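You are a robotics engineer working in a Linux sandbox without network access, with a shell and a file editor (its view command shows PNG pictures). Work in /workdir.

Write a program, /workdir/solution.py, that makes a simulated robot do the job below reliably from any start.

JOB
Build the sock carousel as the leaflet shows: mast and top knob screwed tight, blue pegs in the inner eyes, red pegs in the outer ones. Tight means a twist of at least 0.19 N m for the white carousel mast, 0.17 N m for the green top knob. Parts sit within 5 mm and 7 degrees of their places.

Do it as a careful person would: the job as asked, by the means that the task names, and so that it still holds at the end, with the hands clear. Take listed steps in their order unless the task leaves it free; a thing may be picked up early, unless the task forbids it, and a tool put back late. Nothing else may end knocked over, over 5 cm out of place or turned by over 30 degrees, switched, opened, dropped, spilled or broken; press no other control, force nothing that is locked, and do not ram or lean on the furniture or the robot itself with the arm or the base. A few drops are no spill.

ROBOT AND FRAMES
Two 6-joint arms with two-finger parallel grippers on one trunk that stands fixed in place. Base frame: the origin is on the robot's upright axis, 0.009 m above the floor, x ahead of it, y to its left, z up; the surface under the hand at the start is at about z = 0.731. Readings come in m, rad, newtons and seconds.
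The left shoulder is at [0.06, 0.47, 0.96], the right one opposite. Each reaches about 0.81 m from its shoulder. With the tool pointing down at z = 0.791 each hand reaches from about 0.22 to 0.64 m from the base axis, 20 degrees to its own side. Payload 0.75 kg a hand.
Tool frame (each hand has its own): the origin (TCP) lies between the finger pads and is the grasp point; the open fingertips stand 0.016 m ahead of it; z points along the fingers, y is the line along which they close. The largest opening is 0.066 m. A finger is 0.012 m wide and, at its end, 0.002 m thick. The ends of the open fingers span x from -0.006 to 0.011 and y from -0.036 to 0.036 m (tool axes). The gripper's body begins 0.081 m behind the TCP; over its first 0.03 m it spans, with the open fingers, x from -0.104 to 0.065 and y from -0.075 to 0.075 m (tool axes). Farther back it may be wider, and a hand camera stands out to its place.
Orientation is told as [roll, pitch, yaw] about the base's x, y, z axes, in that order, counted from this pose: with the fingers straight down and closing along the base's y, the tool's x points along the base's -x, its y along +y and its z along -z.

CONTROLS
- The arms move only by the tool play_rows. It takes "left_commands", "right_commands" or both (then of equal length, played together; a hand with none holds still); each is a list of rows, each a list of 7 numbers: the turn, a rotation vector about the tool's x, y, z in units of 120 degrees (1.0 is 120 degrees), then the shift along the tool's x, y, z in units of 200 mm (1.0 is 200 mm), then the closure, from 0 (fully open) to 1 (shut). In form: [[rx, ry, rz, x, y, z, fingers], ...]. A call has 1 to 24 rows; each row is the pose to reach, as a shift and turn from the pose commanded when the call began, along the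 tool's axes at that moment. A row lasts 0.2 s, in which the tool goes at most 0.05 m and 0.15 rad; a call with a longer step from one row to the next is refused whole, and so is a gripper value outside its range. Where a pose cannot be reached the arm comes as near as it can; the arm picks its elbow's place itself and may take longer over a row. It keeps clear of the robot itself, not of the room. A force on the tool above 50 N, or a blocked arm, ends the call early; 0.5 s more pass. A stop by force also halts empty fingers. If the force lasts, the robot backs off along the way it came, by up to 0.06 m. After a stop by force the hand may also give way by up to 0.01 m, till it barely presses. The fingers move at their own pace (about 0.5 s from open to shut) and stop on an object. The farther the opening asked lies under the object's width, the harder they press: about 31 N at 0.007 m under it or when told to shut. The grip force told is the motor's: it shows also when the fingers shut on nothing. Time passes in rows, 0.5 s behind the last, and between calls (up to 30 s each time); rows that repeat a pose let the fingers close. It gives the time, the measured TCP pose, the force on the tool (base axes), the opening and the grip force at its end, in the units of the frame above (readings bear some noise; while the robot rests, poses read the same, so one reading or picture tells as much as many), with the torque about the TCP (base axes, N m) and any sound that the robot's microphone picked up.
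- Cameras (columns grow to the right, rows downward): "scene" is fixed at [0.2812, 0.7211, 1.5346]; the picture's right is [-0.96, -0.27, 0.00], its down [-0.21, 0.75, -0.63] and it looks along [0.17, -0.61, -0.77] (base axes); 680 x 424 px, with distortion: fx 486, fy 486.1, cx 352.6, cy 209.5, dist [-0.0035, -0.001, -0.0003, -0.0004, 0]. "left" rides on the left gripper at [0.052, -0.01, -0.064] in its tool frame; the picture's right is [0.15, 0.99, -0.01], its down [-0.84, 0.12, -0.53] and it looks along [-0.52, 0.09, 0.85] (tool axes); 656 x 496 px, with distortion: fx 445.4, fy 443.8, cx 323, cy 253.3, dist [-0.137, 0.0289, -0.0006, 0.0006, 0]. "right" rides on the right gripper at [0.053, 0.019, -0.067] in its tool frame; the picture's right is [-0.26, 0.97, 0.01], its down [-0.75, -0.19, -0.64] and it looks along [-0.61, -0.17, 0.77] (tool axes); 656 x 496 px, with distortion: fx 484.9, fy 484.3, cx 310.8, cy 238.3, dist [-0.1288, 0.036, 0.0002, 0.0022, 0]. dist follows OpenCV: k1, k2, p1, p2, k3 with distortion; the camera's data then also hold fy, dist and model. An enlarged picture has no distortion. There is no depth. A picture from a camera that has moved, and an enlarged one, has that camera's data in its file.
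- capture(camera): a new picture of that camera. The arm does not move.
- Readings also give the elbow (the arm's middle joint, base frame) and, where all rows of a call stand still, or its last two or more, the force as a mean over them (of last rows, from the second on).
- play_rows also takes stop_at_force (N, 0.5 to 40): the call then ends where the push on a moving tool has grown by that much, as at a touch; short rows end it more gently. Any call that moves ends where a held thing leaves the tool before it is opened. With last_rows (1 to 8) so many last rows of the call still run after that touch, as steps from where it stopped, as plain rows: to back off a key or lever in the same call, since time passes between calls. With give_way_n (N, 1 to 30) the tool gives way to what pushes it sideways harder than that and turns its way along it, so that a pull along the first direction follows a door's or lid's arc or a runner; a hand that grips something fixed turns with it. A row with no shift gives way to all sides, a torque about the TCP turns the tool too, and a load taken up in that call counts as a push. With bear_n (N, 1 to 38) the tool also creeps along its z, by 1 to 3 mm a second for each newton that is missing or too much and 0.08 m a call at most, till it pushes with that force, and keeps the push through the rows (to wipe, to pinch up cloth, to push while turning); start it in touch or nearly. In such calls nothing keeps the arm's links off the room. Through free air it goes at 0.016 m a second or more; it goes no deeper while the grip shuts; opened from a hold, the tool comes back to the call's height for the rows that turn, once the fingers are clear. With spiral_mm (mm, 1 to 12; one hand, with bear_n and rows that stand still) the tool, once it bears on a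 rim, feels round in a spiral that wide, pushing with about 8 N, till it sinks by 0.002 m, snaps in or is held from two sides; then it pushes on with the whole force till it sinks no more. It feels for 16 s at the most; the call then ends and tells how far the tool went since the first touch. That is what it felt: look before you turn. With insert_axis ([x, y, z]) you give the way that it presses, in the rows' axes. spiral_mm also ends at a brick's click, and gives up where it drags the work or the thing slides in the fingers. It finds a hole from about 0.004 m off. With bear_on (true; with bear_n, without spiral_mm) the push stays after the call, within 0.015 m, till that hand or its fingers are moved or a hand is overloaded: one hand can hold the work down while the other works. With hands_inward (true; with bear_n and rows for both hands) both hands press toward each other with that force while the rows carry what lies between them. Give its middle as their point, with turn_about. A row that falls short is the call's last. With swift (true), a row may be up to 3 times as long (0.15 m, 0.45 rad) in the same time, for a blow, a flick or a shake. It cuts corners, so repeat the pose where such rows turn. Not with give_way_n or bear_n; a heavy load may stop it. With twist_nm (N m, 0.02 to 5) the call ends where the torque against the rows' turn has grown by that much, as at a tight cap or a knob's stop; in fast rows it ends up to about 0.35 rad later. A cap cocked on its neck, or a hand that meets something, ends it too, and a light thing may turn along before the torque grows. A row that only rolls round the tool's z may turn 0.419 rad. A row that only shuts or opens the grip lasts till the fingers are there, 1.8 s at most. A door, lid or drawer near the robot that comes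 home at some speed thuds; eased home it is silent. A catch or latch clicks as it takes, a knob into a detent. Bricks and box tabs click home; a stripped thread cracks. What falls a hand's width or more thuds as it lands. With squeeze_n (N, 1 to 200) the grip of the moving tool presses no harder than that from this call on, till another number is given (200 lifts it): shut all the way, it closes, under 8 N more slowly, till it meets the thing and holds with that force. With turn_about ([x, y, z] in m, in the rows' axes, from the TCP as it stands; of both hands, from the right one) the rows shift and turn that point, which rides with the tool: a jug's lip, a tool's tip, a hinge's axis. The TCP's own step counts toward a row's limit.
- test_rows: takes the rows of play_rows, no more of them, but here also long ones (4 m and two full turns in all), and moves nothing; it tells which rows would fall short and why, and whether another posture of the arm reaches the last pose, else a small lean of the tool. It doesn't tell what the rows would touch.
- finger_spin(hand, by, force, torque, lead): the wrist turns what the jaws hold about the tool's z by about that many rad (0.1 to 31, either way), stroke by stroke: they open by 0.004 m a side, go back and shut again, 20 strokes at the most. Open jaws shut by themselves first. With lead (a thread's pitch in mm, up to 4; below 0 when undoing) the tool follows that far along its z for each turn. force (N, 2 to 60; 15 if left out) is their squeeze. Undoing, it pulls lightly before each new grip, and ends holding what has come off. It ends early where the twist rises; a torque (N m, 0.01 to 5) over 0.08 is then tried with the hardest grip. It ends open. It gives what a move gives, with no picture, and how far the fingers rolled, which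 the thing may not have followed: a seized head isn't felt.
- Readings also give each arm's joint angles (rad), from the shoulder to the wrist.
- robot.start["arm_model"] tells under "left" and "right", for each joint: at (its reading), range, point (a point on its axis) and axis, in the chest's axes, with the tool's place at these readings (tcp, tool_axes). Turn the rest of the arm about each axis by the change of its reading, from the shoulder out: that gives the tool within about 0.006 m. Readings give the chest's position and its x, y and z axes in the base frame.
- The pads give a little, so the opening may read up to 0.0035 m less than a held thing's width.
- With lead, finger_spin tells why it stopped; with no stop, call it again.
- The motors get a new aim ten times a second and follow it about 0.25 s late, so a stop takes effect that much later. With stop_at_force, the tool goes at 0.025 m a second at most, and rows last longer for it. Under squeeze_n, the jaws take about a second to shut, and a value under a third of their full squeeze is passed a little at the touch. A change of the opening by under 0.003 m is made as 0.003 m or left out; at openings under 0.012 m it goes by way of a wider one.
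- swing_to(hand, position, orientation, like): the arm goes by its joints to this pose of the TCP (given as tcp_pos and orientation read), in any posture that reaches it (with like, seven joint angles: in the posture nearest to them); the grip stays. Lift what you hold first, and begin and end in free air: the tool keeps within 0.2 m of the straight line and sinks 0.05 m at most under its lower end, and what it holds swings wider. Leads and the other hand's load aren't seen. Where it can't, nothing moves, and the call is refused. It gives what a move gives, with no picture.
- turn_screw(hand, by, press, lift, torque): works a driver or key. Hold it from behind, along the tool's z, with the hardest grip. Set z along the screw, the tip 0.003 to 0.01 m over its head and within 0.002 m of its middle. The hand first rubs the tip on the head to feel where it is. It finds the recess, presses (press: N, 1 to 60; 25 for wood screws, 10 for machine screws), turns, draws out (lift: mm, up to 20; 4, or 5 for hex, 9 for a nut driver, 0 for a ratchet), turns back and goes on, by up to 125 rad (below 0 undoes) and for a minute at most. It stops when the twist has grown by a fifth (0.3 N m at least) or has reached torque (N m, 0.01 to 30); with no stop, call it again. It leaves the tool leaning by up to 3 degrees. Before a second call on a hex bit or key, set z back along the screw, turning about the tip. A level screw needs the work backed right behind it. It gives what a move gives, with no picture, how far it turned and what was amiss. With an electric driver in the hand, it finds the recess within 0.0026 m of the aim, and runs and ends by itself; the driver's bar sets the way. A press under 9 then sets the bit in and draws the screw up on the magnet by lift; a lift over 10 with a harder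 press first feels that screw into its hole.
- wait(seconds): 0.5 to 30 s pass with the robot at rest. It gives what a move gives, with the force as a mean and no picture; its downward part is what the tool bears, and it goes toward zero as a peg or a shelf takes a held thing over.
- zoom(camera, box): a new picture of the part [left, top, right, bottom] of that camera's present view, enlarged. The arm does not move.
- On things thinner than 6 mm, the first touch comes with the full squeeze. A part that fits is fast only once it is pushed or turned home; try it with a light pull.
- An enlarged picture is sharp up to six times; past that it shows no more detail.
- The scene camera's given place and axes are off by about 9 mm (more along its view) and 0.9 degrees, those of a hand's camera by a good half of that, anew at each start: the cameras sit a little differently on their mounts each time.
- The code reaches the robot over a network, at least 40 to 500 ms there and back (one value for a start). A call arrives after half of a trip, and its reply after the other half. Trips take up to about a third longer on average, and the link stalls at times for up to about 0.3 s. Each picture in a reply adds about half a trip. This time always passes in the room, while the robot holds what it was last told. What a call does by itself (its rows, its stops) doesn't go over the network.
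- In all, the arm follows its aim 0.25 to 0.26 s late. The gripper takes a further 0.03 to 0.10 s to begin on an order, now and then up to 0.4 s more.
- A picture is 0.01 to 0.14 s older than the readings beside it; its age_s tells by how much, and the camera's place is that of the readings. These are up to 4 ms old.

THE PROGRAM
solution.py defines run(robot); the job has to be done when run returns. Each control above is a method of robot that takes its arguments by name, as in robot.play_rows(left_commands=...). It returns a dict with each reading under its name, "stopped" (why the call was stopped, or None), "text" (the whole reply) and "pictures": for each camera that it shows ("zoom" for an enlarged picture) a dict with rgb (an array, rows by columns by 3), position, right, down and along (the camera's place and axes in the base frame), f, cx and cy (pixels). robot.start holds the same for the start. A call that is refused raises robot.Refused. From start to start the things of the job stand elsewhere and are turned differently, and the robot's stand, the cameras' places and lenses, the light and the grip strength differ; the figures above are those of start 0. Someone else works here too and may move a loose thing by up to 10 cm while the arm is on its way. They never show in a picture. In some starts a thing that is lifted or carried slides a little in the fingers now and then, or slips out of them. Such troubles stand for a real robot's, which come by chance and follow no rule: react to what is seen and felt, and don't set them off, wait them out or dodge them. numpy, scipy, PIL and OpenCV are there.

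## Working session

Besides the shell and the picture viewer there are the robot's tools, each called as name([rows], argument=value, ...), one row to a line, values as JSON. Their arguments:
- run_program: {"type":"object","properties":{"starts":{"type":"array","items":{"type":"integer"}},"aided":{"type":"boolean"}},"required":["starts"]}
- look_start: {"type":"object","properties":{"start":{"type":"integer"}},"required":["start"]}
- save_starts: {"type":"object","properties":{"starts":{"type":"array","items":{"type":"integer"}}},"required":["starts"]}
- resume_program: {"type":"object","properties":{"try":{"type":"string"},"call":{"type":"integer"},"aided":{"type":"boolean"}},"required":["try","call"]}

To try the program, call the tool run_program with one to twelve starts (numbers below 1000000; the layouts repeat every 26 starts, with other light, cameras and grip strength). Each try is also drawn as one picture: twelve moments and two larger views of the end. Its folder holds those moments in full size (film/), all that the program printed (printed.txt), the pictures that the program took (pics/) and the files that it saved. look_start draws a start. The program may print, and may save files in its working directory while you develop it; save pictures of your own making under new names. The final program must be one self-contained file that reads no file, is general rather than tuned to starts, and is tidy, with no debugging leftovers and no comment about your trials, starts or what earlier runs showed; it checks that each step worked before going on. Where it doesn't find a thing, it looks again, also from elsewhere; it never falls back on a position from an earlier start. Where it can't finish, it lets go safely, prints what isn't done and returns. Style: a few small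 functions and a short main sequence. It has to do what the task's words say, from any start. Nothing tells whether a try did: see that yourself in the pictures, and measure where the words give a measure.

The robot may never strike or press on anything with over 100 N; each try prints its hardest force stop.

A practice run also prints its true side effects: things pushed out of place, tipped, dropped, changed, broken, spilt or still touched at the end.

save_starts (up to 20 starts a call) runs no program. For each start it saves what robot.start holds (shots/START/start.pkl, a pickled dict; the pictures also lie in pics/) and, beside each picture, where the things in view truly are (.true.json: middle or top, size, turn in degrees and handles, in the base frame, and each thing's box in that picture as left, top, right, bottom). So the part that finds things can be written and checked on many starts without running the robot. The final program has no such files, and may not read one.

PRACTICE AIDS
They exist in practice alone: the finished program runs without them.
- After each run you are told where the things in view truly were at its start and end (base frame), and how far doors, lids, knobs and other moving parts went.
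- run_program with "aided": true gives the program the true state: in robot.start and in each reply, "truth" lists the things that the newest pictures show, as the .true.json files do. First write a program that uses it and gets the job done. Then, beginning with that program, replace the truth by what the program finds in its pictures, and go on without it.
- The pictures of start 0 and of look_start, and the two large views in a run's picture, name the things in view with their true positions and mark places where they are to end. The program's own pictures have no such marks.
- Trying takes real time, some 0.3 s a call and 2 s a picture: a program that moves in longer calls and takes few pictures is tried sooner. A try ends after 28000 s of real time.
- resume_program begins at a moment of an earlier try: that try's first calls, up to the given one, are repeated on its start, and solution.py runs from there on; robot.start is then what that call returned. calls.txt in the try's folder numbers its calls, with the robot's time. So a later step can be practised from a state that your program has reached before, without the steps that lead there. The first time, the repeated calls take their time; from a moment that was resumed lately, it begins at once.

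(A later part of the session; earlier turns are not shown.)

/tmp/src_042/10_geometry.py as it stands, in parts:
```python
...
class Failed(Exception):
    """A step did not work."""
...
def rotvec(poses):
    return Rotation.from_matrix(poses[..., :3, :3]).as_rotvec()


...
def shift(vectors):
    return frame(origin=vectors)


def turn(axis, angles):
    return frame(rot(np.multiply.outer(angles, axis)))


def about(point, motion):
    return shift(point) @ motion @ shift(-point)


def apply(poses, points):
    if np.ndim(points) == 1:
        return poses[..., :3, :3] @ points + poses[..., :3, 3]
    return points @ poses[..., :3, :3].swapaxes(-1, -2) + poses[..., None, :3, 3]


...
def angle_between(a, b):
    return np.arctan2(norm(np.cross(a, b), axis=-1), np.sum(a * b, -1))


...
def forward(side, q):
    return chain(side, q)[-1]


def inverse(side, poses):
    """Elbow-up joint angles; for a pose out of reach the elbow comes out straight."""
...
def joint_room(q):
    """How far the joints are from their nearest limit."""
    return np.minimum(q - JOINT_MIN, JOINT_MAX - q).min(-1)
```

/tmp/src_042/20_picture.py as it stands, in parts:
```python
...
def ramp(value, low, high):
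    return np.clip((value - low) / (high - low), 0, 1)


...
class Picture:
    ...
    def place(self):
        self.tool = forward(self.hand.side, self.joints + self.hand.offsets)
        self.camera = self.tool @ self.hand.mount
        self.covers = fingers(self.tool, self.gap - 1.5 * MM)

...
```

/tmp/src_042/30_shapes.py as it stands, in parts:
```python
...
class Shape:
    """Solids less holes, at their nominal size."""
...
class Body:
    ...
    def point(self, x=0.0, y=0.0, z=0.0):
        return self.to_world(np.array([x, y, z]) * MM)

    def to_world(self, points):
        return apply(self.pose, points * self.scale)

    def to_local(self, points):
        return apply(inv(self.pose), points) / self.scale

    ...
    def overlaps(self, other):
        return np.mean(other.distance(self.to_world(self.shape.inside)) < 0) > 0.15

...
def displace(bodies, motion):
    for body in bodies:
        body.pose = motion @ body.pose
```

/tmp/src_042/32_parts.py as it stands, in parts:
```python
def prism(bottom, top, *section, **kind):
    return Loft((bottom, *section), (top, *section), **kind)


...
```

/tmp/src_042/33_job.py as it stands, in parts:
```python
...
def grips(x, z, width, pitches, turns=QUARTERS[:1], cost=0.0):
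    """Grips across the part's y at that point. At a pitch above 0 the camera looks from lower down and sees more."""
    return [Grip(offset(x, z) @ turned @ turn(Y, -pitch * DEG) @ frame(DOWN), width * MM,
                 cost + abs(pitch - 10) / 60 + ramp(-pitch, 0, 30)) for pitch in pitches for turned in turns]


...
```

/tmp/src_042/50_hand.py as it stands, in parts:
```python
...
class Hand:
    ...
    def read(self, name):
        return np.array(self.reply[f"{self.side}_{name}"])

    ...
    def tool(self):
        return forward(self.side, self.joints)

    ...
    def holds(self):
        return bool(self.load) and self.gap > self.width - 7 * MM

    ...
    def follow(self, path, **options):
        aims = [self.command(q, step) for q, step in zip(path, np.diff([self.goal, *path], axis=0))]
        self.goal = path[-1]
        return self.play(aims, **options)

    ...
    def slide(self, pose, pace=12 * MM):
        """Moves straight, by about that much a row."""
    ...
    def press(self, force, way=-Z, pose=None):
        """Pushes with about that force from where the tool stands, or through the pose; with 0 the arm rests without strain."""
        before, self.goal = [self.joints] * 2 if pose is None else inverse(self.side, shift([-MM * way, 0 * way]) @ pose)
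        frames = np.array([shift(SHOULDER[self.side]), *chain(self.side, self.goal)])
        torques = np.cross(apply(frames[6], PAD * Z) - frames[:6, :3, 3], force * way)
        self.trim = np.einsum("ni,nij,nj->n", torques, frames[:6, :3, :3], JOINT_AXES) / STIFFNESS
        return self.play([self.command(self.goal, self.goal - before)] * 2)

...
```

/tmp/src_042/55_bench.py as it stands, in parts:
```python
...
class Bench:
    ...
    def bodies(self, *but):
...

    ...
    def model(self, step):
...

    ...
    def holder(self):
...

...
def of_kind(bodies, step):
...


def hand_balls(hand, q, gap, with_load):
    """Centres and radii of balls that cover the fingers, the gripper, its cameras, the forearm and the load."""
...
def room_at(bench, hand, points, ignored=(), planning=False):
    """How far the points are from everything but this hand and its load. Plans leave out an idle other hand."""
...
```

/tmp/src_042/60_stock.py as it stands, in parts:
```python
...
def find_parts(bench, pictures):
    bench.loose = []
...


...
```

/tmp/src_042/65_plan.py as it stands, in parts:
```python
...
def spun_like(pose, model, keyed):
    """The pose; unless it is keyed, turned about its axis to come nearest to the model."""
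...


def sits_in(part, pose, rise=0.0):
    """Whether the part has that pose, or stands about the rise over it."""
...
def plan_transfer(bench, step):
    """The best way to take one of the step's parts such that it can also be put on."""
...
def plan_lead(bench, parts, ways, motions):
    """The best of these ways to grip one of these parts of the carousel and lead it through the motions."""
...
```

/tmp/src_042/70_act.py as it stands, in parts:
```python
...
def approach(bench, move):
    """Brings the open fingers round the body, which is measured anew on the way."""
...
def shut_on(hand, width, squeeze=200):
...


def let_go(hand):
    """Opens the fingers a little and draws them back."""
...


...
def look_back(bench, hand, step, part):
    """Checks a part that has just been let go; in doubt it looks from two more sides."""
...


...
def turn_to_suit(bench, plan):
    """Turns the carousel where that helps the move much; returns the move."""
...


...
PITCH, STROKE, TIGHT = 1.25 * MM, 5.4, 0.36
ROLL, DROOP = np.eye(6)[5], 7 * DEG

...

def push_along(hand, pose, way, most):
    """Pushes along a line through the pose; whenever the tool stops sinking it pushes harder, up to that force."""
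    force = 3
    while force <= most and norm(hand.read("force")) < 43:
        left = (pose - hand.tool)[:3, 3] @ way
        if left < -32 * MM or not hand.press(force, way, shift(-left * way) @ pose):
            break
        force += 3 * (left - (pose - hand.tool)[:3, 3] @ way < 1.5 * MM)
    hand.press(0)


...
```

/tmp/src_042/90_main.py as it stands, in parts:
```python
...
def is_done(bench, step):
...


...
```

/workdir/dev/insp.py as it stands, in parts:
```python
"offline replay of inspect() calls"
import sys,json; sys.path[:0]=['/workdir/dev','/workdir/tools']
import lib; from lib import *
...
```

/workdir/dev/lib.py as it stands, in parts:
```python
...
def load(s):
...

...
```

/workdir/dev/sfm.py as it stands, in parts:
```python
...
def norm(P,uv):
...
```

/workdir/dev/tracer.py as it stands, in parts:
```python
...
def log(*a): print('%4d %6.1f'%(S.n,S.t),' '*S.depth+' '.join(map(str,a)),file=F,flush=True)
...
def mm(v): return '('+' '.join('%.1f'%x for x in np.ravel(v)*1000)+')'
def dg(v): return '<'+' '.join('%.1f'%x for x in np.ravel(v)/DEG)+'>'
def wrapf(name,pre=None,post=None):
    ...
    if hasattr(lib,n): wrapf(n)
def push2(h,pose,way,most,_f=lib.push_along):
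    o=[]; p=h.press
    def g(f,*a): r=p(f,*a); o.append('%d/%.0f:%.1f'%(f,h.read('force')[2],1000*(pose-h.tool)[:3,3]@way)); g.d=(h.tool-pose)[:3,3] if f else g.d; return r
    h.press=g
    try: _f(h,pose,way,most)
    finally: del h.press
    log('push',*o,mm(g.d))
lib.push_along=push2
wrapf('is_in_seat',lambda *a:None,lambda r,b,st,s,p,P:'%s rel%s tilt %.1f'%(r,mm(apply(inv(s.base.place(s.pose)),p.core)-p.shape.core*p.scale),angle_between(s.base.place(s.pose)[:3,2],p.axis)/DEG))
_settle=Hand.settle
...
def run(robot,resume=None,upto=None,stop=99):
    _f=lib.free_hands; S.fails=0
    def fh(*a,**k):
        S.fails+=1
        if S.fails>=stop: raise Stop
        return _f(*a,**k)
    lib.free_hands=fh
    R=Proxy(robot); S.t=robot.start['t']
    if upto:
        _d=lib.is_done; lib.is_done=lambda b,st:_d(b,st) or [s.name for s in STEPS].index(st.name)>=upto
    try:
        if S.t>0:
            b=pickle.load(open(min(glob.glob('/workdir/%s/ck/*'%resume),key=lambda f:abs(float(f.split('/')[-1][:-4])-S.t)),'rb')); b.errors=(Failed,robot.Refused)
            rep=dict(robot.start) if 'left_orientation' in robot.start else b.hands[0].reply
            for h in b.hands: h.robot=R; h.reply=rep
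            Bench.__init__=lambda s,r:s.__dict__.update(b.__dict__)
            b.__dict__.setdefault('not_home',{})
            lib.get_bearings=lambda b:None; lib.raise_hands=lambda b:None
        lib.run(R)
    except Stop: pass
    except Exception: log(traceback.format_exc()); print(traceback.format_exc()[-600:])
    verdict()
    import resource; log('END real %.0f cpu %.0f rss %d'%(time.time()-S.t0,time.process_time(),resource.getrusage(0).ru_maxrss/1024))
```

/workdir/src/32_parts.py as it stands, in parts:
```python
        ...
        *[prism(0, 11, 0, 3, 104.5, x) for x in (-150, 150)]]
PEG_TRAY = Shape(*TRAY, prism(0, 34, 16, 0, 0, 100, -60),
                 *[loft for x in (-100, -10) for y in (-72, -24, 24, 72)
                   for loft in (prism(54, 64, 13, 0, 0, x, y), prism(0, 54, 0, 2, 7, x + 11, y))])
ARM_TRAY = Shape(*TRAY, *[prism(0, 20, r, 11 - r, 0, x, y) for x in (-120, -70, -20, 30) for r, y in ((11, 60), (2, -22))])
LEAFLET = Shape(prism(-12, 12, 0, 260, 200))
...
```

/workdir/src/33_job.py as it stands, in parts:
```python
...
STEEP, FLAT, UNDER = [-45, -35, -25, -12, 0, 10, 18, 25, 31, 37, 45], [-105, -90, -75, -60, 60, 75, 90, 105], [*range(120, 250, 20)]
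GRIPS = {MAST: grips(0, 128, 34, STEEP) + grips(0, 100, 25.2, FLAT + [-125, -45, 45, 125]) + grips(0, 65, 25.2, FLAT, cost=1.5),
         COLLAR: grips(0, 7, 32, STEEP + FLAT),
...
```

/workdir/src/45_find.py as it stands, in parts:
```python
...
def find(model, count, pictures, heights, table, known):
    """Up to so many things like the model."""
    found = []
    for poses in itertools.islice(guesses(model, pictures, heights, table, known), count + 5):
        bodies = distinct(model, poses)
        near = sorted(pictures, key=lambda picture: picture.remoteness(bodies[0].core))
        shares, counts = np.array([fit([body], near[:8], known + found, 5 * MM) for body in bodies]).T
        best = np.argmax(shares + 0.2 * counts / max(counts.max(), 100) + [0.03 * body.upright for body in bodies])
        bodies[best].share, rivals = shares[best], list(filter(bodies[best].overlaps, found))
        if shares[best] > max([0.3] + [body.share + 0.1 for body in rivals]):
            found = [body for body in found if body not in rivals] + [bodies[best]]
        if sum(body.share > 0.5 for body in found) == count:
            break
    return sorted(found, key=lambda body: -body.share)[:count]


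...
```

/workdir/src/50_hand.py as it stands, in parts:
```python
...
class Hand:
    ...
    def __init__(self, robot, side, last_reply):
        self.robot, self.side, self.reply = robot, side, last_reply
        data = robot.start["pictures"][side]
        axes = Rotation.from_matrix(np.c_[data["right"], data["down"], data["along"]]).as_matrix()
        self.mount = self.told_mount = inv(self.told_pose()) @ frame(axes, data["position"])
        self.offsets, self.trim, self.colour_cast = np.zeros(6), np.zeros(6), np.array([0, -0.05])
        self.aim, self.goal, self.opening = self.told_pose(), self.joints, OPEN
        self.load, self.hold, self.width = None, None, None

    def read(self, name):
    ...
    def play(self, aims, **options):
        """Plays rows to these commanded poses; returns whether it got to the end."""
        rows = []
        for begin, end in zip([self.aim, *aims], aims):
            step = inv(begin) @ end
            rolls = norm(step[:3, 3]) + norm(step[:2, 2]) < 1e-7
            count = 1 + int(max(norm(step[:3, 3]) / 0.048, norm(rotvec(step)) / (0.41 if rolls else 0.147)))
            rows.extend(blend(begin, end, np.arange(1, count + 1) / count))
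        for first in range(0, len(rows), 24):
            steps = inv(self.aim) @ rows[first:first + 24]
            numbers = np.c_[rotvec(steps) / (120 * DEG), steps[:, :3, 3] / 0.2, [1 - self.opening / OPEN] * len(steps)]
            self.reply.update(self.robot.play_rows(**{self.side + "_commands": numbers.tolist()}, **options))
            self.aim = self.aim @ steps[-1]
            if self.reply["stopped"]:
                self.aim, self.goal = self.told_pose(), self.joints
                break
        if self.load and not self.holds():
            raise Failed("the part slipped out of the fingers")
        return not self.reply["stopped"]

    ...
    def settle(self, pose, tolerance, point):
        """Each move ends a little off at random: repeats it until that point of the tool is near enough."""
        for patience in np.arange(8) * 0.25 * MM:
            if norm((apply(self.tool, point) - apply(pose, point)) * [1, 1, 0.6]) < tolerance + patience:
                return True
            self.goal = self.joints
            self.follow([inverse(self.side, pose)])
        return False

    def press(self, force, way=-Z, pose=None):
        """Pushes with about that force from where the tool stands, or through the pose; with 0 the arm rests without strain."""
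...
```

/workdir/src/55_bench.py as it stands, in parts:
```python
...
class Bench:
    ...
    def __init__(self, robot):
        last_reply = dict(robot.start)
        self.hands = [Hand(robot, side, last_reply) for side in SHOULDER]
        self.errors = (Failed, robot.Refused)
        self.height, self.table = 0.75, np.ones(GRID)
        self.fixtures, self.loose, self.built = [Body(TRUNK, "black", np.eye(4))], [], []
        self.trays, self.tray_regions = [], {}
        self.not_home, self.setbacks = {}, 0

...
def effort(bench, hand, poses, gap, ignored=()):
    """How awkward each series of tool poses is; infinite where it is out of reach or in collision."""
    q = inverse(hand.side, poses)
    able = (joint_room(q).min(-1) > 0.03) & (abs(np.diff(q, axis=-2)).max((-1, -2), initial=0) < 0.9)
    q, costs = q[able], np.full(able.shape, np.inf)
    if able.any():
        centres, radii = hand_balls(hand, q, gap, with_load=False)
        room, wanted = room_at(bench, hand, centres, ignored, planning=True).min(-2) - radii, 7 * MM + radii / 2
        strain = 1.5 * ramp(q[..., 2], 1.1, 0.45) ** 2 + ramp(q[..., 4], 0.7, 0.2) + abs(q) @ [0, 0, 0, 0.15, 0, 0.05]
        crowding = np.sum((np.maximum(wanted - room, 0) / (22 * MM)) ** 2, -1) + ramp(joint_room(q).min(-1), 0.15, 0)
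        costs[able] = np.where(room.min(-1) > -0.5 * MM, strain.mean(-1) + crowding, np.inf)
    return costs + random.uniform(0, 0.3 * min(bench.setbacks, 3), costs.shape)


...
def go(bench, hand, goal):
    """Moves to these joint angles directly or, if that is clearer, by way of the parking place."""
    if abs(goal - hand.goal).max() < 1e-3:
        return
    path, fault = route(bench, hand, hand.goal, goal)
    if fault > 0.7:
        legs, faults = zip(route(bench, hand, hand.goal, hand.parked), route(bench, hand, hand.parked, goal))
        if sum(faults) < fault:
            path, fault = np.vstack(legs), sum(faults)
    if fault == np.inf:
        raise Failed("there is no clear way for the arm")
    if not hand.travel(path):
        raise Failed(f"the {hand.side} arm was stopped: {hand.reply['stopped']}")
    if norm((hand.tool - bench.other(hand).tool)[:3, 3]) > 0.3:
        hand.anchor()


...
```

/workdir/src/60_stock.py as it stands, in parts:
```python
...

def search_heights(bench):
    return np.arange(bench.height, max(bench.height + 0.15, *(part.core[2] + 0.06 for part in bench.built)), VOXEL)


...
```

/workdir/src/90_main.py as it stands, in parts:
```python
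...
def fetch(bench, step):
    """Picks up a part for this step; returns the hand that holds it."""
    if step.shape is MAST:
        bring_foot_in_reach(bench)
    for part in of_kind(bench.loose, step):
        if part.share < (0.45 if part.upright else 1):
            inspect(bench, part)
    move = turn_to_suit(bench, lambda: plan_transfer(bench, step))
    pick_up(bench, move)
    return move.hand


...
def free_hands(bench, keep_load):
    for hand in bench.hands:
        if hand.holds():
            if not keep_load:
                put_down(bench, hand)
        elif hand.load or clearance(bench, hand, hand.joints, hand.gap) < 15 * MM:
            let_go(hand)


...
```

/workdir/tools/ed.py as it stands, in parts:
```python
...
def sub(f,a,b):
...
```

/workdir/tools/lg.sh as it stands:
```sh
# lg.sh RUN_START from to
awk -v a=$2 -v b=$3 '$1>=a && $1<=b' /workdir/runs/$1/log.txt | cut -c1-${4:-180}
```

```bash
cd /workdir && cat tools/ed.py && python - <<'E'
import sys; sys.path.insert(0,'/workdir/tools'); from ed import *
# 1 duplicates
sub('45_','''        bodies[best].share, rivals = shares[best], list(filter(bodies[best].overlaps, found))
        if shares[best] > max([0.3] + [body.share + 0.1 for body in rivals]):
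''','''        bodies[best].share, rivals = shares[best], list(filter(bodies[best].overlaps, found))
        is_known = any(bodies[best].overlaps(body) for body in known if body.shape is model.shape)
        if not is_known and shares[best] > max([0.3] + [body.share + 0.1 for body in rivals]):
''')
# 2 tray
sub('32_','''PEG_TRAY = Shape(*TRAY, prism(0, 34, 16, 0, 0, 100, -60),
                 *[loft for x in (-100, -10) for y in (-72, -24, 24, 72)
                   for loft in (prism(54, 64, 13, 0, 0, x, y), prism(0, 54, 0, 2, 7, x + 11, y))])
''','''HOLDERS = np.array(list(itertools.product((-100, -10), (-72, -24, 24, 72), [66])))
PEG_TRAY = Shape(*TRAY, prism(0, 34, 16, 0, 0, 100, -60), *[prism(54, z, 13, 0, 0, x, y) for x, y, z in HOLDERS],
                 *[prism(0, 54, 0, 2, 7, x + 11, y) for x, y, _ in HOLDERS])
''')
sub('60_','''def search_heights(bench):''','''def centre_holders(bench):
    """Corrects the place of the pegs' tray by the pegs that hang in its holders."""
    tray = next(tray for tray in bench.trays if tray.shape is PEG_TRAY)
    necks = np.reshape([part.point(z=60) for part in bench.loose if part.shape is PEG and part.upright], (-1, 1, 3))
    misses = necks - tray.to_world(HOLDERS * MM)
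    misses = misses[(norm(misses, axis=2) < 18 * MM) & (misses[..., 2] > -3 * MM)]
    if len(misses):
        displace([tray], shift(np.median(misses, 0) * [1, 1, 0]))


def search_heights(bench):''')
sub('90_','''    move = turn_to_suit(bench, lambda: plan_transfer(bench, step))
''','''    centre_holders(bench)
    move = turn_to_suit(bench, lambda: plan_transfer(bench, step))
''')
# 3 pushing
sub('70_','ROLL, DROOP = np.eye(6)[5], 7 * DEG','ROLL, DROOP_PER_NEWTON = np.eye(6)[5], 0.25 * DEG')
s=open('src/70_act.py').read()
s=s[:s.index('def push_along')]+'''def droop(seat, forces):
    """How an arm tilts under a push on its eye."""
    return about(seat.base.point(z=8), turn(seat.base.pose[:3, 1], DROOP_PER_NEWTON * np.array(forces)))


def bear_on(hand, seat, level, force):
    """Pushes along the eye, with the hand tilted like the arm; returns how far the hand sank."""
    pose, way, before = droop(seat, force) @ level, -droop(seat, force)[:3, :3] @ seat.base.axis, hand.tool
    hand.press(force, way, shift((before - pose)[:3, 3] @ way * way) @ pose)
    return (hand.tool - before)[:3, 3] @ way


def push_in(hand, seat, level, most):
    """Pushes harder whenever the peg stops sinking, up to that force, and eases off again."""
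    force = 3
    while force <= most and not hand.stopped and norm(hand.read("force")) < 43 and (level - hand.tool)[2, 3] < 45 * MM:
        force += 3 * (bear_on(hand, seat, level, force) < 1.5 * MM)
    for share in (0.4, 0.15, 0):
        bear_on(hand, seat, level, share * force)


def press_home(bench, step, peg):
    """The eye grips the peg: it is pushed in as gently as will do, and set straight."""
    seat = bench.not_home[peg]
    for _ in range(5):
        move = turn_to_suit(bench, lambda: plan_lead(bench, [peg], PRESS_GRIPS, droop(seat, [0, 27]) @ shift(-15 * MM * Z)))
        approach(bench, move)
        hand, home = move.hand, spun_like(seat.base.place(seat.pose), peg.pose, keyed=False)
        level = home @ inv(peg.pose) @ hand.tool
        shut_on(hand, move.width)
        push_in(hand, seat, level, bench.peg_force)
        peg.pose = home
        let_go(hand)
        look_back(bench, hand, step, peg)
        if (peg.pose - seat.base.place(seat.pose))[2, 3] > 2.6 * MM:
            bench.peg_force = min(bench.peg_force + 6, 36)
        elif angle_between(peg.axis, seat.base.axis + Z) < 3.5 * DEG:
            break
    if not sits_in(peg, seat.base.place(seat.pose)):
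        raise Failed("the peg would not go home")


'''
open('src/70_act.py','w').write(s)
sub('55_','self.not_home, self.setbacks = {}, 0','self.not_home, self.setbacks, self.peg_force = {}, 0, 18')
sub('50_','''        self.load, self.hold, self.width = None, None, None
''','''        self.load, self.hold, self.width, self.stopped = None, None, None, None
''')
sub('50_','''            self.aim = self.aim @ steps[-1]
            if self.reply["stopped"]:
''','''            self.aim, self.stopped = self.aim @ steps[-1], self.reply["stopped"]
            if self.stopped:
''')
sub('50_','return not self.reply["stopped"]','return not self.stopped')
sub('55_',"{hand.reply['stopped']}","{hand.stopped}")
sub('90_','        if hand.holds():\n','        if hand.holds() and not hand.stopped:\n')
# 4 mast
sub('33_','grips(0, 128, 34, STEEP) + grips(0, 100, 25.2, FLAT + [-125, -45, 45, 125]) + grips(0, 65, 25.2, FLAT, cost=1.5),',
 '''grips(0, 128, 34, STEEP[2:-2]) + grips(0, 128, 34, (-45, 45), cost=3)
         + grips(0, 100, 25.2, FLAT + [-125, -45, 45, 125]) + grips(0, 65, 25.2, FLAT, cost=1.5),''')
sub('50_','''        for patience in np.arange(8) * 0.25 * MM:
            if norm((apply(self.tool, point) - apply(pose, point)) * [1, 1, 0.6]) < tolerance + patience:
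                return True
            self.goal = self.joints
            self.follow([inverse(self.side, pose)])
''','''        for patience in np.arange(8) * 0.25 * MM:
            if norm((apply(self.tool, point) - apply(pose, point)) * [1, 1, 0.6]) < tolerance + patience:
                return True
            self.goal = before = self.joints
            self.follow([inverse(self.side, pose)])
            if self.load and norm((self.tool - forward(self.side, before))[:3, 3]) < 0.4 * MM:
                self.trim += np.clip(0.6 * (self.goal - self.joints), -0.003, 0.003)
''')
sub('50_','"""Each move ends a little off at random: repeats it until that point of the tool is near enough."""','"""Repeats a move until that point of the tool is near enough, and makes up for a load that holds the joints back."""')
E
grep -n "press(\|\.trim" src/*.py; sed -n 1,60p dev/mock.py
```

```text
import re
def sub(f,a,b):
    f='/workdir/'+f if '/' in f else [g for g in __import__('glob').glob('/workdir/src/*.py') if f in g][0]
    s=open(f).read(); assert s.count(a)==1,(f,a,s.count(a)); open(f,'w').write(s.replace(a,b))
def fn(name,text):
    "replace the top-level def of that name in src"
    for f in sorted(__import__('glob').glob('/workdir/src/*.py')):
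        s=open(f).read(); m=re.search(r'^def %s\(.*?(?=^\S|\Z)'%name,s,re.S|re.M)
        if m:
            open(f,'w').write(s[:m.start()]+(text.strip('\n')+'\n\n\n' if text.strip() else '')+s[m.end():]); return
    raise KeyError(name)
src/50_hand.py:22:        self.offsets, self.trim, self.colour_cast = np.zeros(6), np.zeros(6), np.array([0, -0.05])
src/50_hand.py:59:        return forward(self.side, q - self.offsets + self.trim - SAG * load + way * (FRICTION + 0.0008 * abs(load)))
src/50_hand.py:119:                self.trim += np.clip(0.6 * (self.goal - self.joints), -0.003, 0.003)
src/50_hand.py:122:    def press(self, force, way=-Z, pose=None):
src/50_hand.py:127:        self.trim = np.einsum("ni,nij,nj->n", torques, frames[:6, :3, :3], JOINT_AXES) / STIFFNESS
src/70_act.py:11:        with contextlib.suppress(Failed if body is bench.other(hand).load else ()):
src/70_act.py:30:    hand.press(0)
src/70_act.py:206:        hand.trim = np.clip(hand.trim + 0.6 * (goal - hand.joints), -most, most)
src/70_act.py:235:    hand.press(0)
src/70_act.py:240:    hand.press(0)
src/70_act.py:246:    hand.press(11)
src/70_act.py:252:    hand.press(24)
src/70_act.py:287:    hand.press(force, way, shift((before - pose)[:3, 3] @ way * way) @ pose)
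src/90_main.py:70:        with contextlib.suppress(*bench.errors):
src/90_main.py:73:        with contextlib.suppress(*bench.errors):
"kinematic mock: python dev/mock.py STARTS"
import sys; sys.path[:0]=['/workdir/dev']
import warnings; warnings.simplefilter("ignore")
import lib; from lib import *
class Mock:
    class Refused(Exception): pass
    def __init__(s,n):
        s.start=pickle.load(open(f'/workdir/shots/{n}/start.pkl','rb')); s.r={k:v for k,v in s.start.items() if k!='pictures'}; s.r['stopped']=None; s.t=0; s.calls=0; s.pics=0
    def play_rows(s,**k):
        side='left' if 'left_commands' in k else 'right'; rows=k[side+'_commands']; row=np.array(rows[-1]); s.r=dict(s.r)
        T=frame(Rotation.from_euler('xyz',s.r[side+'_orientation']).as_matrix()@DOWN,s.r[side+'_tcp_pos'])@frame(rot(row[:3]*120*DEG),row[3:6]*.2)
        s.r[side+'_tcp_pos']=T[:3,3]; s.r[side+'_orientation']=Rotation.from_matrix(T[:3,:3]@DOWN).as_euler('xyz')
        if row[6]<1: s.r[side+'_finger_gap']=OPEN*(1-row[6])
        s.t+=.2*len(rows)+.8; s.calls+=1; return s.r
    def swing_to(s,**k): s.t+=1; s.calls+=1; return s.r
    def capture(s,camera): s.pics+=1; return dict(pictures=s.start['pictures'])
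Hand.command=lambda s,q,step:forward(s.side,q-s.offsets)
def shut(h,w,squeeze=0): h.grip(0); h.robot.r[h.side+'_finger_gap']=w
lib.shut_on=shut; lib.locate=lambda *a:None; lib.locate_carousel=lambda b,p,pic:p.at(p.pose); lib.look_back=lambda *a:None; lib.pull_tight=lambda h:True; lib.push_along=lambda h,p,w,m:h.slide(p); lib.take_stock=lambda *a:None
_rd=lib.run_down
def rd(h):
    _rd(h); rd.n+=1; return rd.n%7!=0
rd.n=0; lib.run_down=rd
def insp(b,p): print('[look %d]'%len(list(look_around(b,b.nearest_hand(p.core),p.core,5))),end=' '); p.share=1
lib.inspect=insp
def radii(b): return '(%.0f %.0f)'%tuple(1000*norm((b.foot.point()-SHOULDER[s])[:2]) for s in SHOULDER)
def bearings(b):
    known,trays,T=pickle.load(open(f'/workdir/cache/k{N}','rb')); survey(b); b.fixtures+=known[:3]; b.built=[known[3]]; b.loose=known[4:]; b.table=T; b.height=known[3].point()[2]; print(N,radii(b),end=' '); MESS(b)
def MESS(b): pass
lib.get_bearings=bearings
_tk,_sp=lib.take,lib.spin_carousel
def tk(b,m):
    if m.body and m.body.shape is MAST: print(radii(b),end=' ')
    if m.cost<np.inf: g=inv(m.pose)@m.body.pose; print('%s:%s%.0f/%.1f'%(sname(m.body)[0].lower() if m.body.shape is not PEG else m.body.colour[0],m.hand.side[0].upper(),np.arctan2(-g[0,2],-g[2,2])/DEG,m.cost),end=' ',flush=True)
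    _tk(b,m)
def sp(b,a): print('SPIN%.0f'%(a/DEG),end=' '); _sp(b,a)
lib.take,lib.spin_carousel=tk,sp
def main(n):
    global N; N=n
    R=Mock(N); t0=time.time(); run(R); print('| sim %.0f calls %d pics %d cpu %.0f'%(R.t,R.calls,R.pics,time.time()-t0))
if __name__=='__main__':
    for n in sys.argv[1:]: main(n)
```

```bash
cd /workdir && sed -n 150,156p runs/042_start55/calls.txt | cut -c1-250; sh tools/lg.sh 042_start55 184 262 170 | grep -v "fit FOOT"; grep -h "settle" runs/04[12]_*/log.txt | awk 'NF>=13' | cut -c1-120 | head -40
```

```text
150 340.6 s play_rows
151 341.8 s play_rows
152 343.0 s play_rows
153 344.2 s play_rows
154 345.4 s play_rows
155 346.6 s play_rows
156 347.0 s capture
 184  385.4    settle 1.8 4.3 5.2 4.9 4.9 4.9 4.9 4.9 4.9 4.8 (-1.7 -1.8 -4.1)
 184  385.4    FAILED in line_up the part would not line up with its seat
 184  385.4 free_hands 
 184  385.4 take_stock 
 221  461.7 take_stock -> foot (367.0 66.4 733.1) scale 1.034 COLLAR(546.4 275.7 740.3)/1/0.81 HUB(506.6 377.0 750.1)/1/0.83 ARM(454.6 314.7 761.2)/5/0.87 ARM(309.3 273.4
 221  461.7 advance CKPT white mast real 672
 221  461.7  put_on 
 226  479.4   line_up right cost 0.3 at (368.3 61.4 917.0) tilt 45 q[ 0.85  0.73  1.13  0.81  1.01 -1.41] nudge(0.0 0.0 0.0)
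 227  479.4    fit MAST 0.76 (-1.6 2.4 0.1) <2.1 1.3 0.0> err(-2.0 -2.0 1.5)
 227  479.4    watch_load 
 233  499.1     fit MAST 0.76 (0.0 0.0 0.0) <-0.0 -0.0 0.0> err(-2.2 -1.8 1.3)
 233  499.1     fit MAST/2p 0.82 (2.0 3.1 0.6) <-0.0 -0.2 -1.4> err(-0.3 1.2 2.0)
 237  507.8    fit MAST 0.76 (-0.2 0.0 -0.0) <0.0 0.2 -0.0> err(-1.6 -2.2 1.2)
 237  507.8    watch_load 
 243  521.7     fit MAST 0.77 (0.0 -0.1 -0.0) <-0.1 -0.0 -0.0> err(-1.6 -2.1 1.5)
 243  521.7     fit MAST/2p 0.85 (0.4 2.6 -3.1) <-0.1 -0.1 -0.1> err(-1.3 0.5 -1.6)
 248  530.1    settle 1.8 3.1 3.1 3.1 3.1 3.1 (-0.0 -2.3 -2.1)
 249  530.1    fit MAST 0.79 (-0.1 0.1 -0.0) <0.1 0.1 -0.0> err(-1.7 -1.5 1.2)
 249  530.1    watch_load 
 257  553.1     fit MAST 0.76 (0.0 0.0 -0.0) <0.0 0.0 -0.0> err(-1.7 -1.5 1.2)
 257  553.1     fit MAST/2p 0.80 (1.0 2.4 -2.3) <-0.3 0.4 -0.8> err(-0.5 1.1 -1.1)
 139  309.3    settle 0.7 1.9 3.5 2.5 2.0 2.0 2.0 (-1.7 -0.5 -0.9)
 380  797.9    settle 0.7 1.8 2.0 2.0 2.0 2.0 2.0 (-1.3 -1.0 -1.2)
 470  946.8    settle 0.7 1.7 1.9 1.9 2.8 2.8 2.8 2.8 2.8 2.8 (-0.3 2.2 -1.7)
 482  962.9    settle 0.7 1.6 2.1 2.0 2.0 2.0 2.0 (0.4 1.6 -1.2)
 954 1648.0   settle 1.2 4.2 4.2 4.3 4.3 4.3 4.3 4.3 4.3 4.3 (2.8 -1.7 2.8)
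1081 1897.5   settle 1.2 3.9 3.8 3.7 3.7 3.7 3.7 3.7 3.7 (1.9 -1.4 2.9)
1113 1962.1    settle 0.7 2.4 2.7 2.8 2.6 2.6 2.6 2.6 2.6 2.6 (-1.7 -1.9 -0.7)
1302 2633.7    settle 0.7 1.8 2.1 2.1 2.0 2.0 1.3 (-0.8 -1.0 0.3)
 141  251.4    settle 0.7 0.9 4.4 4.9 4.7 3.4 3.4 1.8 (-0.4 -0.3 -1.7)
 867 1485.4    settle 0.7 0.9 2.5 2.5 3.5 3.3 1.3 (-0.0 -0.2 1.3)
 157  285.1    settle 0.7 2.0 2.4 2.4 2.4 2.4 2.4 (-1.3 -0.6 -1.9)
 863 1435.4    settle 0.7 1.8 1.4 1.7 1.8 1.8 1.8 (-1.0 -1.3 -0.7)
 162  312.5    settle 0.7 1.2 2.2 1.6 1.6 2.3 2.4 (0.3 -1.2 -2.1)
 606 1170.7    settle 1.8 5.8 5.9 5.8 5.9 6.0 5.9 6.0 6.0 6.0 (-4.2 3.8 2.0)
1300 2574.5    settle 0.7 2.3 2.3 2.2 2.2 2.2 2.2 2.2 (-0.8 -1.6 -1.3)
 407  692.9    settle 0.7 1.6 3.0 2.8 2.8 2.8 2.8 (0.4 0.9 -2.6)
 909 1588.0    settle 0.7 1.0 2.1 2.2 2.2 2.2 2.2 (0.1 -1.7 -1.4)
 137  240.9    settle 0.7 1.6 3.8 1.9 2.0 3.1 2.9 2.7 2.2 (-0.5 -1.4 -1.6)
1058 1958.8    settle 0.7 0.8 1.5 1.9 1.9 1.9 1.9 (-0.8 -1.6 -0.8)
 137  258.2   settle 1.2 3.0 2.5 2.4 2.3 2.3 2.3 (-1.7 -1.4 -0.7)
 345  680.5    settle 0.7 2.3 4.2 4.4 3.2 2.7 1.6 (0.3 -0.3 -1.5)
1043 1937.2    settle 0.7 2.1 1.8 2.2 4.0 2.5 0.9 (-0.4 -0.2 0.8)
1368 2470.5    settle 0.7 2.2 4.7 4.8 4.1 2.0 0.7 (-0.2 -0.7 -0.1)
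 166  303.3    settle 0.7 1.9 2.9 3.6 3.5 3.5 3.5 3.5 3.5 3.5 (0.2 -1.9 -3.0)
 948 1684.5    settle 0.7 2.2 1.8 1.7 2.0 1.9 1.5 (-0.2 -0.9 -1.1)
 635 1150.0    settle 0.7 2.9 2.4 2.4 2.4 2.4 2.4 2.4 (-1.9 0.3 -1.5)
1158 2040.8   settle 1.2 6.8 6.7 6.7 6.6 6.6 6.6 6.5 6.5 6.5 (4.6 -2.5 3.8)
 317  634.1    settle 0.7 1.3 3.6 3.2 3.1 3.1 3.1 (-0.1 0.3 -3.0)
 639 1280.7    settle 0.7 2.4 2.7 2.8 2.7 2.6 2.6 (-1.2 0.6 -2.3)
 155  346.6    settle 1.8 4.2 2.8 3.3 4.2 3.9 4.0 4.0 (-2.1 -1.5 -3.1)
 169  365.2    settle 1.8 5.3 5.1 4.6 4.8 4.8 4.8 4.7 4.7 (-2.1 -1.4 -4.0)
 184  385.4    settle 1.8 4.3 5.2 4.9 4.9 4.9 4.9 4.9 4.9 4.8 (-1.7 -1.8 -4.1)
 264  564.9    settle 0.7 2.4 2.4 5.1 5.0 4.9 4.6 2.9 1.7 (-0.6 -1.5 -0.5)
 560 1167.7    settle 0.7 2.6 2.5 2.5 2.4 3.5 3.5 3.5 3.4 (-0.8 -1.4 -3.0)
 764 1603.4    settle 0.7 2.1 4.7 4.7 2.9 2.9 2.9 2.9 (-0.2 -1.3 -2.6)
```

```bash
cd /workdir && sh tools/lg.sh 042_start32 573 640 190; python - <<'E'
import sys; sys.path.insert(0,'/workdir/tools'); from ed import *
s=open('/workdir/dev/mock.py').read().replace("lib.push_along=lambda h,p,w,m:h.slide(p)","lib.push_in=lambda h,s,p,m:h.slide(p)").replace("b.fixtures+=known[:3];","b.fixtures+=[k for k in known[:3] if k.shape is LEAFLET]; b.trays=[k for k in known[:3] if k.shape is not LEAFLET];")
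open('/workdir/dev/mock.py','w').write(s)
s=open('/workdir/dev/tracer.py').read()
a=s.index('def push2'); b=s.index("wrapf('is_in_seat'")
s=s[:a]+'''def push2(h,seat,pose,most,_f=lib.push_in):
    o=[]; p=h.press
    def g(f,*a): r=p(f,*a); o.append('%d/%.0f:%.1f'%(f,h.read('force')[2],1000*(h.tool-pose)[2,3])); return r
    h.press=g
    try: _f(h,seat,pose,most)
    finally: del h.press
    log('push',*o,mm(seat.base.pose[:3,:3].T@(h.tool-pose)[:3,3]),dg(seat.base.pose[:3,:3].T@rotvec(h.tool@inv(pose))))
lib.push_in=push2
'''+s[b:]
s=s.replace("b.__dict__.setdefault('not_home',{})","b.__dict__.setdefault('peg_force',18); [h.__dict__.setdefault('stopped',None) for h in b.hands]")
open('/workdir/dev/tracer.py','w').write(s)
E
```

```text
 573 1010.2  inspect -> (475.2 364.2 754.5)[-0.44 -0.9   0.02]err(-2.9 -2.4 1.6)
 573 1010.2  spin_carousel 
 573 1010.2   approach ARM left cost 0.3 at (403.6 53.3 950.9) tilt 13 q[-0.94  0.55  1.15  0.17  1.28 -0.81]
 577 1031.8    fit FOOTx7 0.93 (0.4 -0.0 -0.4) <-0.0 -0.0 0.1> err(-5.0 -3.3 3.4)
 577 1031.8    fit ARM 0.89 (-0.1 0.0 0.3) <-0.0 -0.1 -0.0> err(-5.8 -2.5 1.1)
 579 1034.1    fit FOOTx7 0.91 (0.1 -0.1 0.1) <-0.0 -0.0 -0.1> err(-4.9 -3.4 3.5)
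 579 1034.1    fit ARM 0.83 (-0.2 0.0 0.4) <-0.0 -0.1 0.0> err(-5.8 -2.7 1.3)
 583 1038.7   approach -> F[-9.9 13.9 -2.2] T[-0.12  0.08  0.03] gap 23.1
 590 1049.9   fit FOOTx7 0.91 (-0.0 0.0 -1.1) <-0.0 0.0 1.8> err(-4.9 -3.4 2.3)
 590 1049.9   fit ARM 0.94 (-0.0 -0.1 -0.0) <0.3 -0.1 0.1> err(-5.9 -2.9 -0.4)
 590 1049.9  approach ARM left cost 6.8 at (508.1 344.2 771.9) tilt 7 q[-0.26  0.61  1.7  -0.07  0.72  0.25]
 594 1059.9   fit ARM 0.82 (-5.5 2.7 1.5) <-2.9 -9.0 0.1> err(-9.0 0.5 5.5)
 596 1062.1   fit ARM 0.77 (-3.5 1.3 1.2) <0.2 -3.7 0.1> err(-12.8 1.8 7.7)
 599 1065.4  approach -> F[-9.   2.6  4.1] T[ 0.12  0.16 -0.09] gap 22.1
 600 1066.4  shut_on -> w 10.0 F[-9.4  2.8  3.5] T[ 0.06 -0.09 -0.06] gap 8.5
 602 1068.8  fit ARM 0.84 (-0.8 -0.3 2.9) <4.9 2.4 -0.3> err(-14.5 1.8 7.7)
 602 1068.8  put_on 
 605 1080.6   line_up left cost 1.1 at (360.6 160.7 935.3) tilt 93 q[-1.24  0.48  2.24  1.95  1.46  1.91] nudge(0.0 0.0 0.0)
 606 1080.6    fit ARM 0.72 (-1.4 0.4 0.1) <0.3 -0.0 -2.2> err(-16.6 -9.3 0.8)
 606 1080.6    watch_load 
 612 1094.5     fit ARM 0.77 (-0.6 0.2 0.0) <-0.1 0.1 -1.2> err(-17.0 -9.1 0.7)
 612 1094.5     fit ARM/2p 0.55 (9.2 7.9 0.8) <-1.2 -0.5 -0.0> err(-7.7 -1.3 1.2)
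 612 1094.5    fit FOOTx7/2p 0.67 (-7.7 -7.7 1.1) <0.0 -0.0 -0.0> err(-12.6 -11.1 3.4)
 612 1094.5    fit HUB/2p 0.69 (-0.2 -0.4 -0.3) <0.0 0.3 0.1> err(-13.8 -11.5 1.3)
 615 1106.2    fit ARM 0.65 (-1.6 0.7 -0.6) <0.8 0.3 -4.2> err(-16.8 -9.0 0.9)
 615 1106.2    watch_load 
 621 1115.5     fit ARM 0.68 (-1.8 -0.5 0.1) <-0.4 -0.3 -4.1> err(-17.7 -10.1 0.9)
 621 1115.5     fit ARM/2p 0.54 (13.0 5.2 1.0) <1.1 3.8 3.4> err(-6.1 -4.6 2.0)
 621 1115.5    fit FOOTx7/2p 0.73 (-1.7 2.6 -1.0) <0.0 -0.0 -0.1> err(-14.3 -8.5 2.4)
 621 1115.5    fit HUB/2p 0.74 (-0.0 -0.4 -0.5) <0.0 0.2 0.1> err(-15.3 -8.9 0.1)
 623 1125.8    fit ARM 0.89 (0.6 -0.4 -0.0) <-0.2 -0.7 -0.8> err(-15.2 -12.2 0.1)
 623 1125.8    watch_load 
 629 1135.7     fit ARM 0.93 (0.6 0.0 0.0) <-0.1 -0.6 0.5> err(-14.6 -12.3 -0.0)
 629 1135.7     fit ARM/2p 0.56 (7.6 6.1 2.8) <-1.1 -1.5 -0.2> err(-6.8 -6.4 2.6)
 629 1135.7    fit FOOTx7/2p 0.52 (2.8 -0.6 -1.1) <0.0 0.0 0.2> err(-11.5 -9.1 1.3)
 629 1135.7    fit HUB/2p 0.71 (0.2 -0.3 -0.7) <0.0 0.3 0.0> err(-12.3 -9.4 -1.2)
 635 1150.0    settle 0.7 2.9 2.4 2.4 2.4 2.4 2.4 2.4 (-1.9 0.3 -1.5)
 635 1150.0   line_up -> off(-1.9 0.3 26.3)
 636 1152.0    NOTE play_rows heard: thud stopped in row 4 (left hand): the held thing left the tool; the commanded pose is now the measured one
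 636 1152.0    FAILED in lower the part slipped out of the fingers
 636 1152.0 free_hands 
 639 1155.6 take_stock 
```

```bash
cd /workdir && ls runs/042_start32/survey*; cat > /tmp/t1.py <<'E'
import sys; sys.path[:0]=['/workdir/dev']
import warnings; warnings.simplefilter("ignore")
import lib; from lib import *
import glob
b,P=pickle.load(open(sorted(glob.glob('/workdir/runs/042_start32/survey*'))[2],'rb'))
cks=sorted(glob.glob('/workdir/runs/042_start32/ck/*'),key=lambda f:float(f.split('/')[-1][:-4]))
c=pickle.load(open([f for f in cks if float(f.split('/')[-1][:-4])>2100][0],'rb'))
print([ (x.colour,(x.core*1000).round()) for x in c.loose])
find_parts(c,P)
print([ (x.colour,(x.core*1000).round(),round(x.share,2)) for x in c.loose])
for d in sorted(glob.glob('/workdir/runs/04[12]_*')):
    cks=sorted(glob.glob(d+'/ck/*'),key=lambda f:float(f.split('/')[-1][:-4]))
    c=pickle.load(open(cks[0],'rb')); t=[t for t in c.trays if t.shape is PEG_TRAY][0]; p=t.point()
    centre_holders(c)
    necks=np.array([t.to_local(x.point(z=60)) for x in c.loose if x.shape is PEG])*1000
    m=[ (n-HOLDERS[norm(n-HOLDERS,axis=1).argmin()]).round().astype(int).tolist() for n in necks]
    print(d[-11:],((t.point()-p)*1000).round(1),m)
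E
OMP_NUM_THREADS=1 python /tmp/t1.py
```

```text
runs/042_start32/survey0526.pkl
runs/042_start32/survey0718.pkl
runs/042_start32/survey1240.pkl
runs/042_start32/survey1368.pkl
runs/042_start32/survey1579.pkl
[('blue', array([ 350., -101.,  798.])), ('blue', array([419.,  40., 938.])), ('red', array([ 324., -188.,  798.])), ('red', array([ 337., -144.,  797.])), ('red', array([ 419., -169.,  797.])), ('red', array([ 406., -212.,  797.]))]
[('blue', array([ 350., -101.,  798.]), np.float64(0.86)), ('red', array([ 324., -188.,  798.]), np.float64(0.94)), ('red', array([ 337., -144.,  798.]), np.float64(0.85)), ('red', array([ 419., -169.,  797.]), np.float64(0.79)), ('red', array([ 406., -212.,  797.]), np.float64(0.72))]
041_start29 [ 0.3 -0.7  0. ] [[0, 0, 0], [0, 0, -1], [0, 0, -1], [1, 0, 0], [0, 0, -1], [0, 0, -1], [0, 0, -1], [0, 0, -1]]
041_start31 [-0.9 -0.7  0. ] [[1, 0, 0], [0, 1, 1], [0, 0, 0], [0, 0, 1], [0, 0, 0], [0, 0, 0], [0, 0, 0], [0, 0, 1]]
041_start33 [-3.9  1.1  0. ] [[-21, -15, -3], [1, 0, 1], [0, 0, 0], [-23, 5, -4], [-25, 0, -3], [1, 0, 1], [0, 1, 1], [0, 0, 0]]
041_start34 [  0.2 -11.4   0. ] [[-28, -8, -4], [1, -2, 0], [0, -2, 0], [24, 7, -2], [-31, -7, -4], [1, 0, 0], [-2, 0, 1], [0, 0, 0]]
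041_start36 [1.1 0.9 0. ] [[0, 0, 1], [0, 0, 1], [0, 0, 1], [0, 0, 1], [-2, -62, -52], [0, 0, 1], [0, 0, 0], [0, 0, 1]]
041_start37 [-1.5 -9.8  0. ] [[1, 0, 1], [1, -1, 1], [-1, 1, 2], [-1, -1, 2], [0, -1, 1], [0, 1, 1], [0, 1, 1], [0, 0, 1]]
041_start38 [ 0.  -0.1  0. ] [[0, 0, 0], [0, 0, 0], [0, 0, 1], [0, 0, 0], [0, 0, 0], [0, 0, 0], [0, 0, 0], [0, 0, 0]]
/041_start9 [  0.4 -10.5   0. ] [[-26, -2, -3], [0, 0, 1], [0, 0, 1], [0, 0, 1], [0, 0, 1], [0, 0, 1], [0, 0, 1], [0, 0, 1]]
042_start27 [-0.5 -1.3  0. ] [[0, 0, 1], [-23, 8, -3], [0, 0, 0], [0, 0, 1], [-21, -12, -3], [0, 0, 1], [0, 0, 1], [0, 0, 1]]
042_start28 [-1.9  1.8  0. ] [[0, 0, 1], [0, 0, 0], [0, 0, 1], [0, 0, 0], [0, 0, 0], [0, 0, -1], [0, 0, 0], [0, 0, -1]]
042_start29 [-0.  -0.7  0. ] [[1, 0, -1], [0, 1, -1], [0, 1, -1], [0, 0, -1], [0, 0, 0], [0, 0, -1], [0, 0, -1], [0, 0, -1]]
042_start30 [-0.9  0.6  0. ] [[0, 0, 0], [0, 0, 0], [0, 0, 0], [0, 0, 0], [0, 0, 0], [0, 0, 1], [0, 0, 0], [0, 0, 0]]
042_start32 [ 0.4 -1.   0. ] [[-24, -19, -5], [0, 0, 0], [0, 0, 0], [22, 18, -4], [0, 0, 0], [0, 0, 0], [0, 0, 0], [0, 0, 0]]
042_start35 [-0.1 -9.9  0. ] [[-25, -2, -4], [0, 0, 1], [0, 0, 1], [0, 0, 1], [0, 0, 1], [0, 0, 0], [0, 0, 0], [0, 0, 1]]
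042_start55 [ 0.3 -1.8  0. ] [[0, 0, 0], [0, 0, 0], [0, 0, -1], [0, 0, 0], [0, 0, -1], [0, 0, -1], [0, 0, -1], [0, 0, 0]]
042_start64 [ 0.7 -0.   0. ] [[0, 0, 1], [0, 0, 1], [0, 0, 1], [0, 0, 1], [0, 0, 1], [0, 0, 1], [-1, 0, 1], [0, 0, 1]]
```

```bash
cd /workdir && cat > /tmp/t2.py <<'E'
import sys; sys.path[:0]=['/workdir/dev']
import warnings; warnings.simplefilter("ignore")
import lib; from lib import *
import glob
for d in ['042_start32','041_start33','041_start34','042_start27','042_start35']:
    cks=sorted(glob.glob('/workdir/runs/'+d+'/ck/*'),key=lambda f:float(f.split('/')[-1][:-4]))
    o=[]
    for f in cks:
        c=pickle.load(open(f,'rb'))
        st=[s for s in STEPS if not is_done(c,s)][0]
        if st.shape is not PEG or c.not_home or c.holder() or c.setbacks or len(of_kind(c.loose,st))>2: continue
        centre_holders(c)
        m=plan_transfer(c,st)
        if m.cost==np.inf: o.append('none'); continue
        way=np.array([m.pose@shift(-k*MM*Z) for k in range(0,60,2)])
        ce,r=hand_balls(m.hand,inverse(m.hand.side,way),m.width+PLAY,False)
        o.append('%s cost %.1f clear %.1f tilt %.0f'%(st.colour,m.cost,1000*(room_at(c,m.hand,ce,[m.body],True)-r).min(),angle_between(m.pose[:3,2],-Z)/DEG))
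    print(d,o)
E
OMP_NUM_THREADS=1 python /tmp/t2.py
python - <<'E'
import sys; sys.path.insert(0,'/workdir/tools'); from ed import *
sub('55_','''        crowding = np.sum((np.maximum(wanted - room, 0) / (22 * MM)) ** 2, -1) + ramp(joint_room(q).min(-1), 0.15, 0)
        costs[able] = np.where(room.min(-1) > -0.5 * MM, strain.mean(-1) + crowding, np.inf)
''','''        strain = strain.mean(-1) + ramp(joint_room(q).min(-1), 0.15, 0)
        crowding = np.sum((np.maximum(wanted - room, 0) / (22 * MM)) ** 2, -1) + 3 * ramp(room.min(-1), 3 * MM, -MM)
        costs[able] = np.where(room.min(-1) > -0.5 * MM, strain + crowding, np.inf)
''')
E
OMP_NUM_THREADS=1 python /tmp/t2.py
```

```text
042_start32 ['blue cost 1.6 clear -0.8 tilt 45', 'blue cost 0.4 clear 2.9 tilt 21', 'blue cost 0.5 clear 4.5 tilt 25', 'none', 'blue cost 1.2 clear 3.7 tilt 48']
041_start33 ['blue cost 0.4 clear 7.5 tilt 18', 'blue cost 0.8 clear 0.1 tilt 24', 'blue cost 0.8 clear 0.1 tilt 24', 'red cost 0.8 clear 4.6 tilt 37', 'red cost 1.8 clear 4.6 tilt 8']
041_start34 ['blue cost 0.9 clear 3.8 tilt 36', 'blue cost 1.3 clear 3.5 tilt 44', 'red cost 1.7 clear 4.8 tilt 11', 'red cost 14.2 clear 2.3 tilt 5']
042_start27 ['blue cost 0.5 clear 8.6 tilt 10', 'blue cost 0.8 clear 4.6 tilt 30', 'red cost 0.9 clear 4.7 tilt 36', 'red cost 1.7 clear 5.6 tilt 9']
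042_start35 ['blue cost 0.3 clear 4.8 tilt 10', 'blue cost 0.8 clear 6.7 tilt 37', 'red cost 0.6 clear 4.7 tilt 26', 'red cost 2.0 clear 4.8 tilt 1']
042_start32 ['blue cost 1.7 clear 4.4 tilt 45', 'blue cost 0.5 clear 3.0 tilt 21', 'blue cost 0.5 clear 4.5 tilt 25', 'none', 'blue cost 1.2 clear 3.7 tilt 48']
041_start33 ['blue cost 0.4 clear 7.5 tilt 18', 'blue cost 1.0 clear 5.6 tilt 26', 'blue cost 1.0 clear 5.5 tilt 26', 'red cost 0.8 clear 4.6 tilt 37', 'red cost 1.8 clear 4.6 tilt 8']
041_start34 ['blue cost 0.9 clear 3.8 tilt 36', 'blue cost 1.3 clear 3.5 tilt 44', 'red cost 1.7 clear 4.8 tilt 11', 'red cost 14.5 clear 2.9 tilt 10']
042_start27 ['blue cost 0.5 clear 8.6 tilt 10', 'blue cost 0.8 clear 4.6 tilt 30', 'red cost 0.9 clear 4.7 tilt 36', 'red cost 1.7 clear 5.6 tilt 9']
042_start35 ['blue cost 0.3 clear 4.8 tilt 10', 'blue cost 0.8 clear 6.7 tilt 37', 'red cost 0.6 clear 4.7 tilt 26', 'red cost 2.0 clear 4.8 tilt 1']
```

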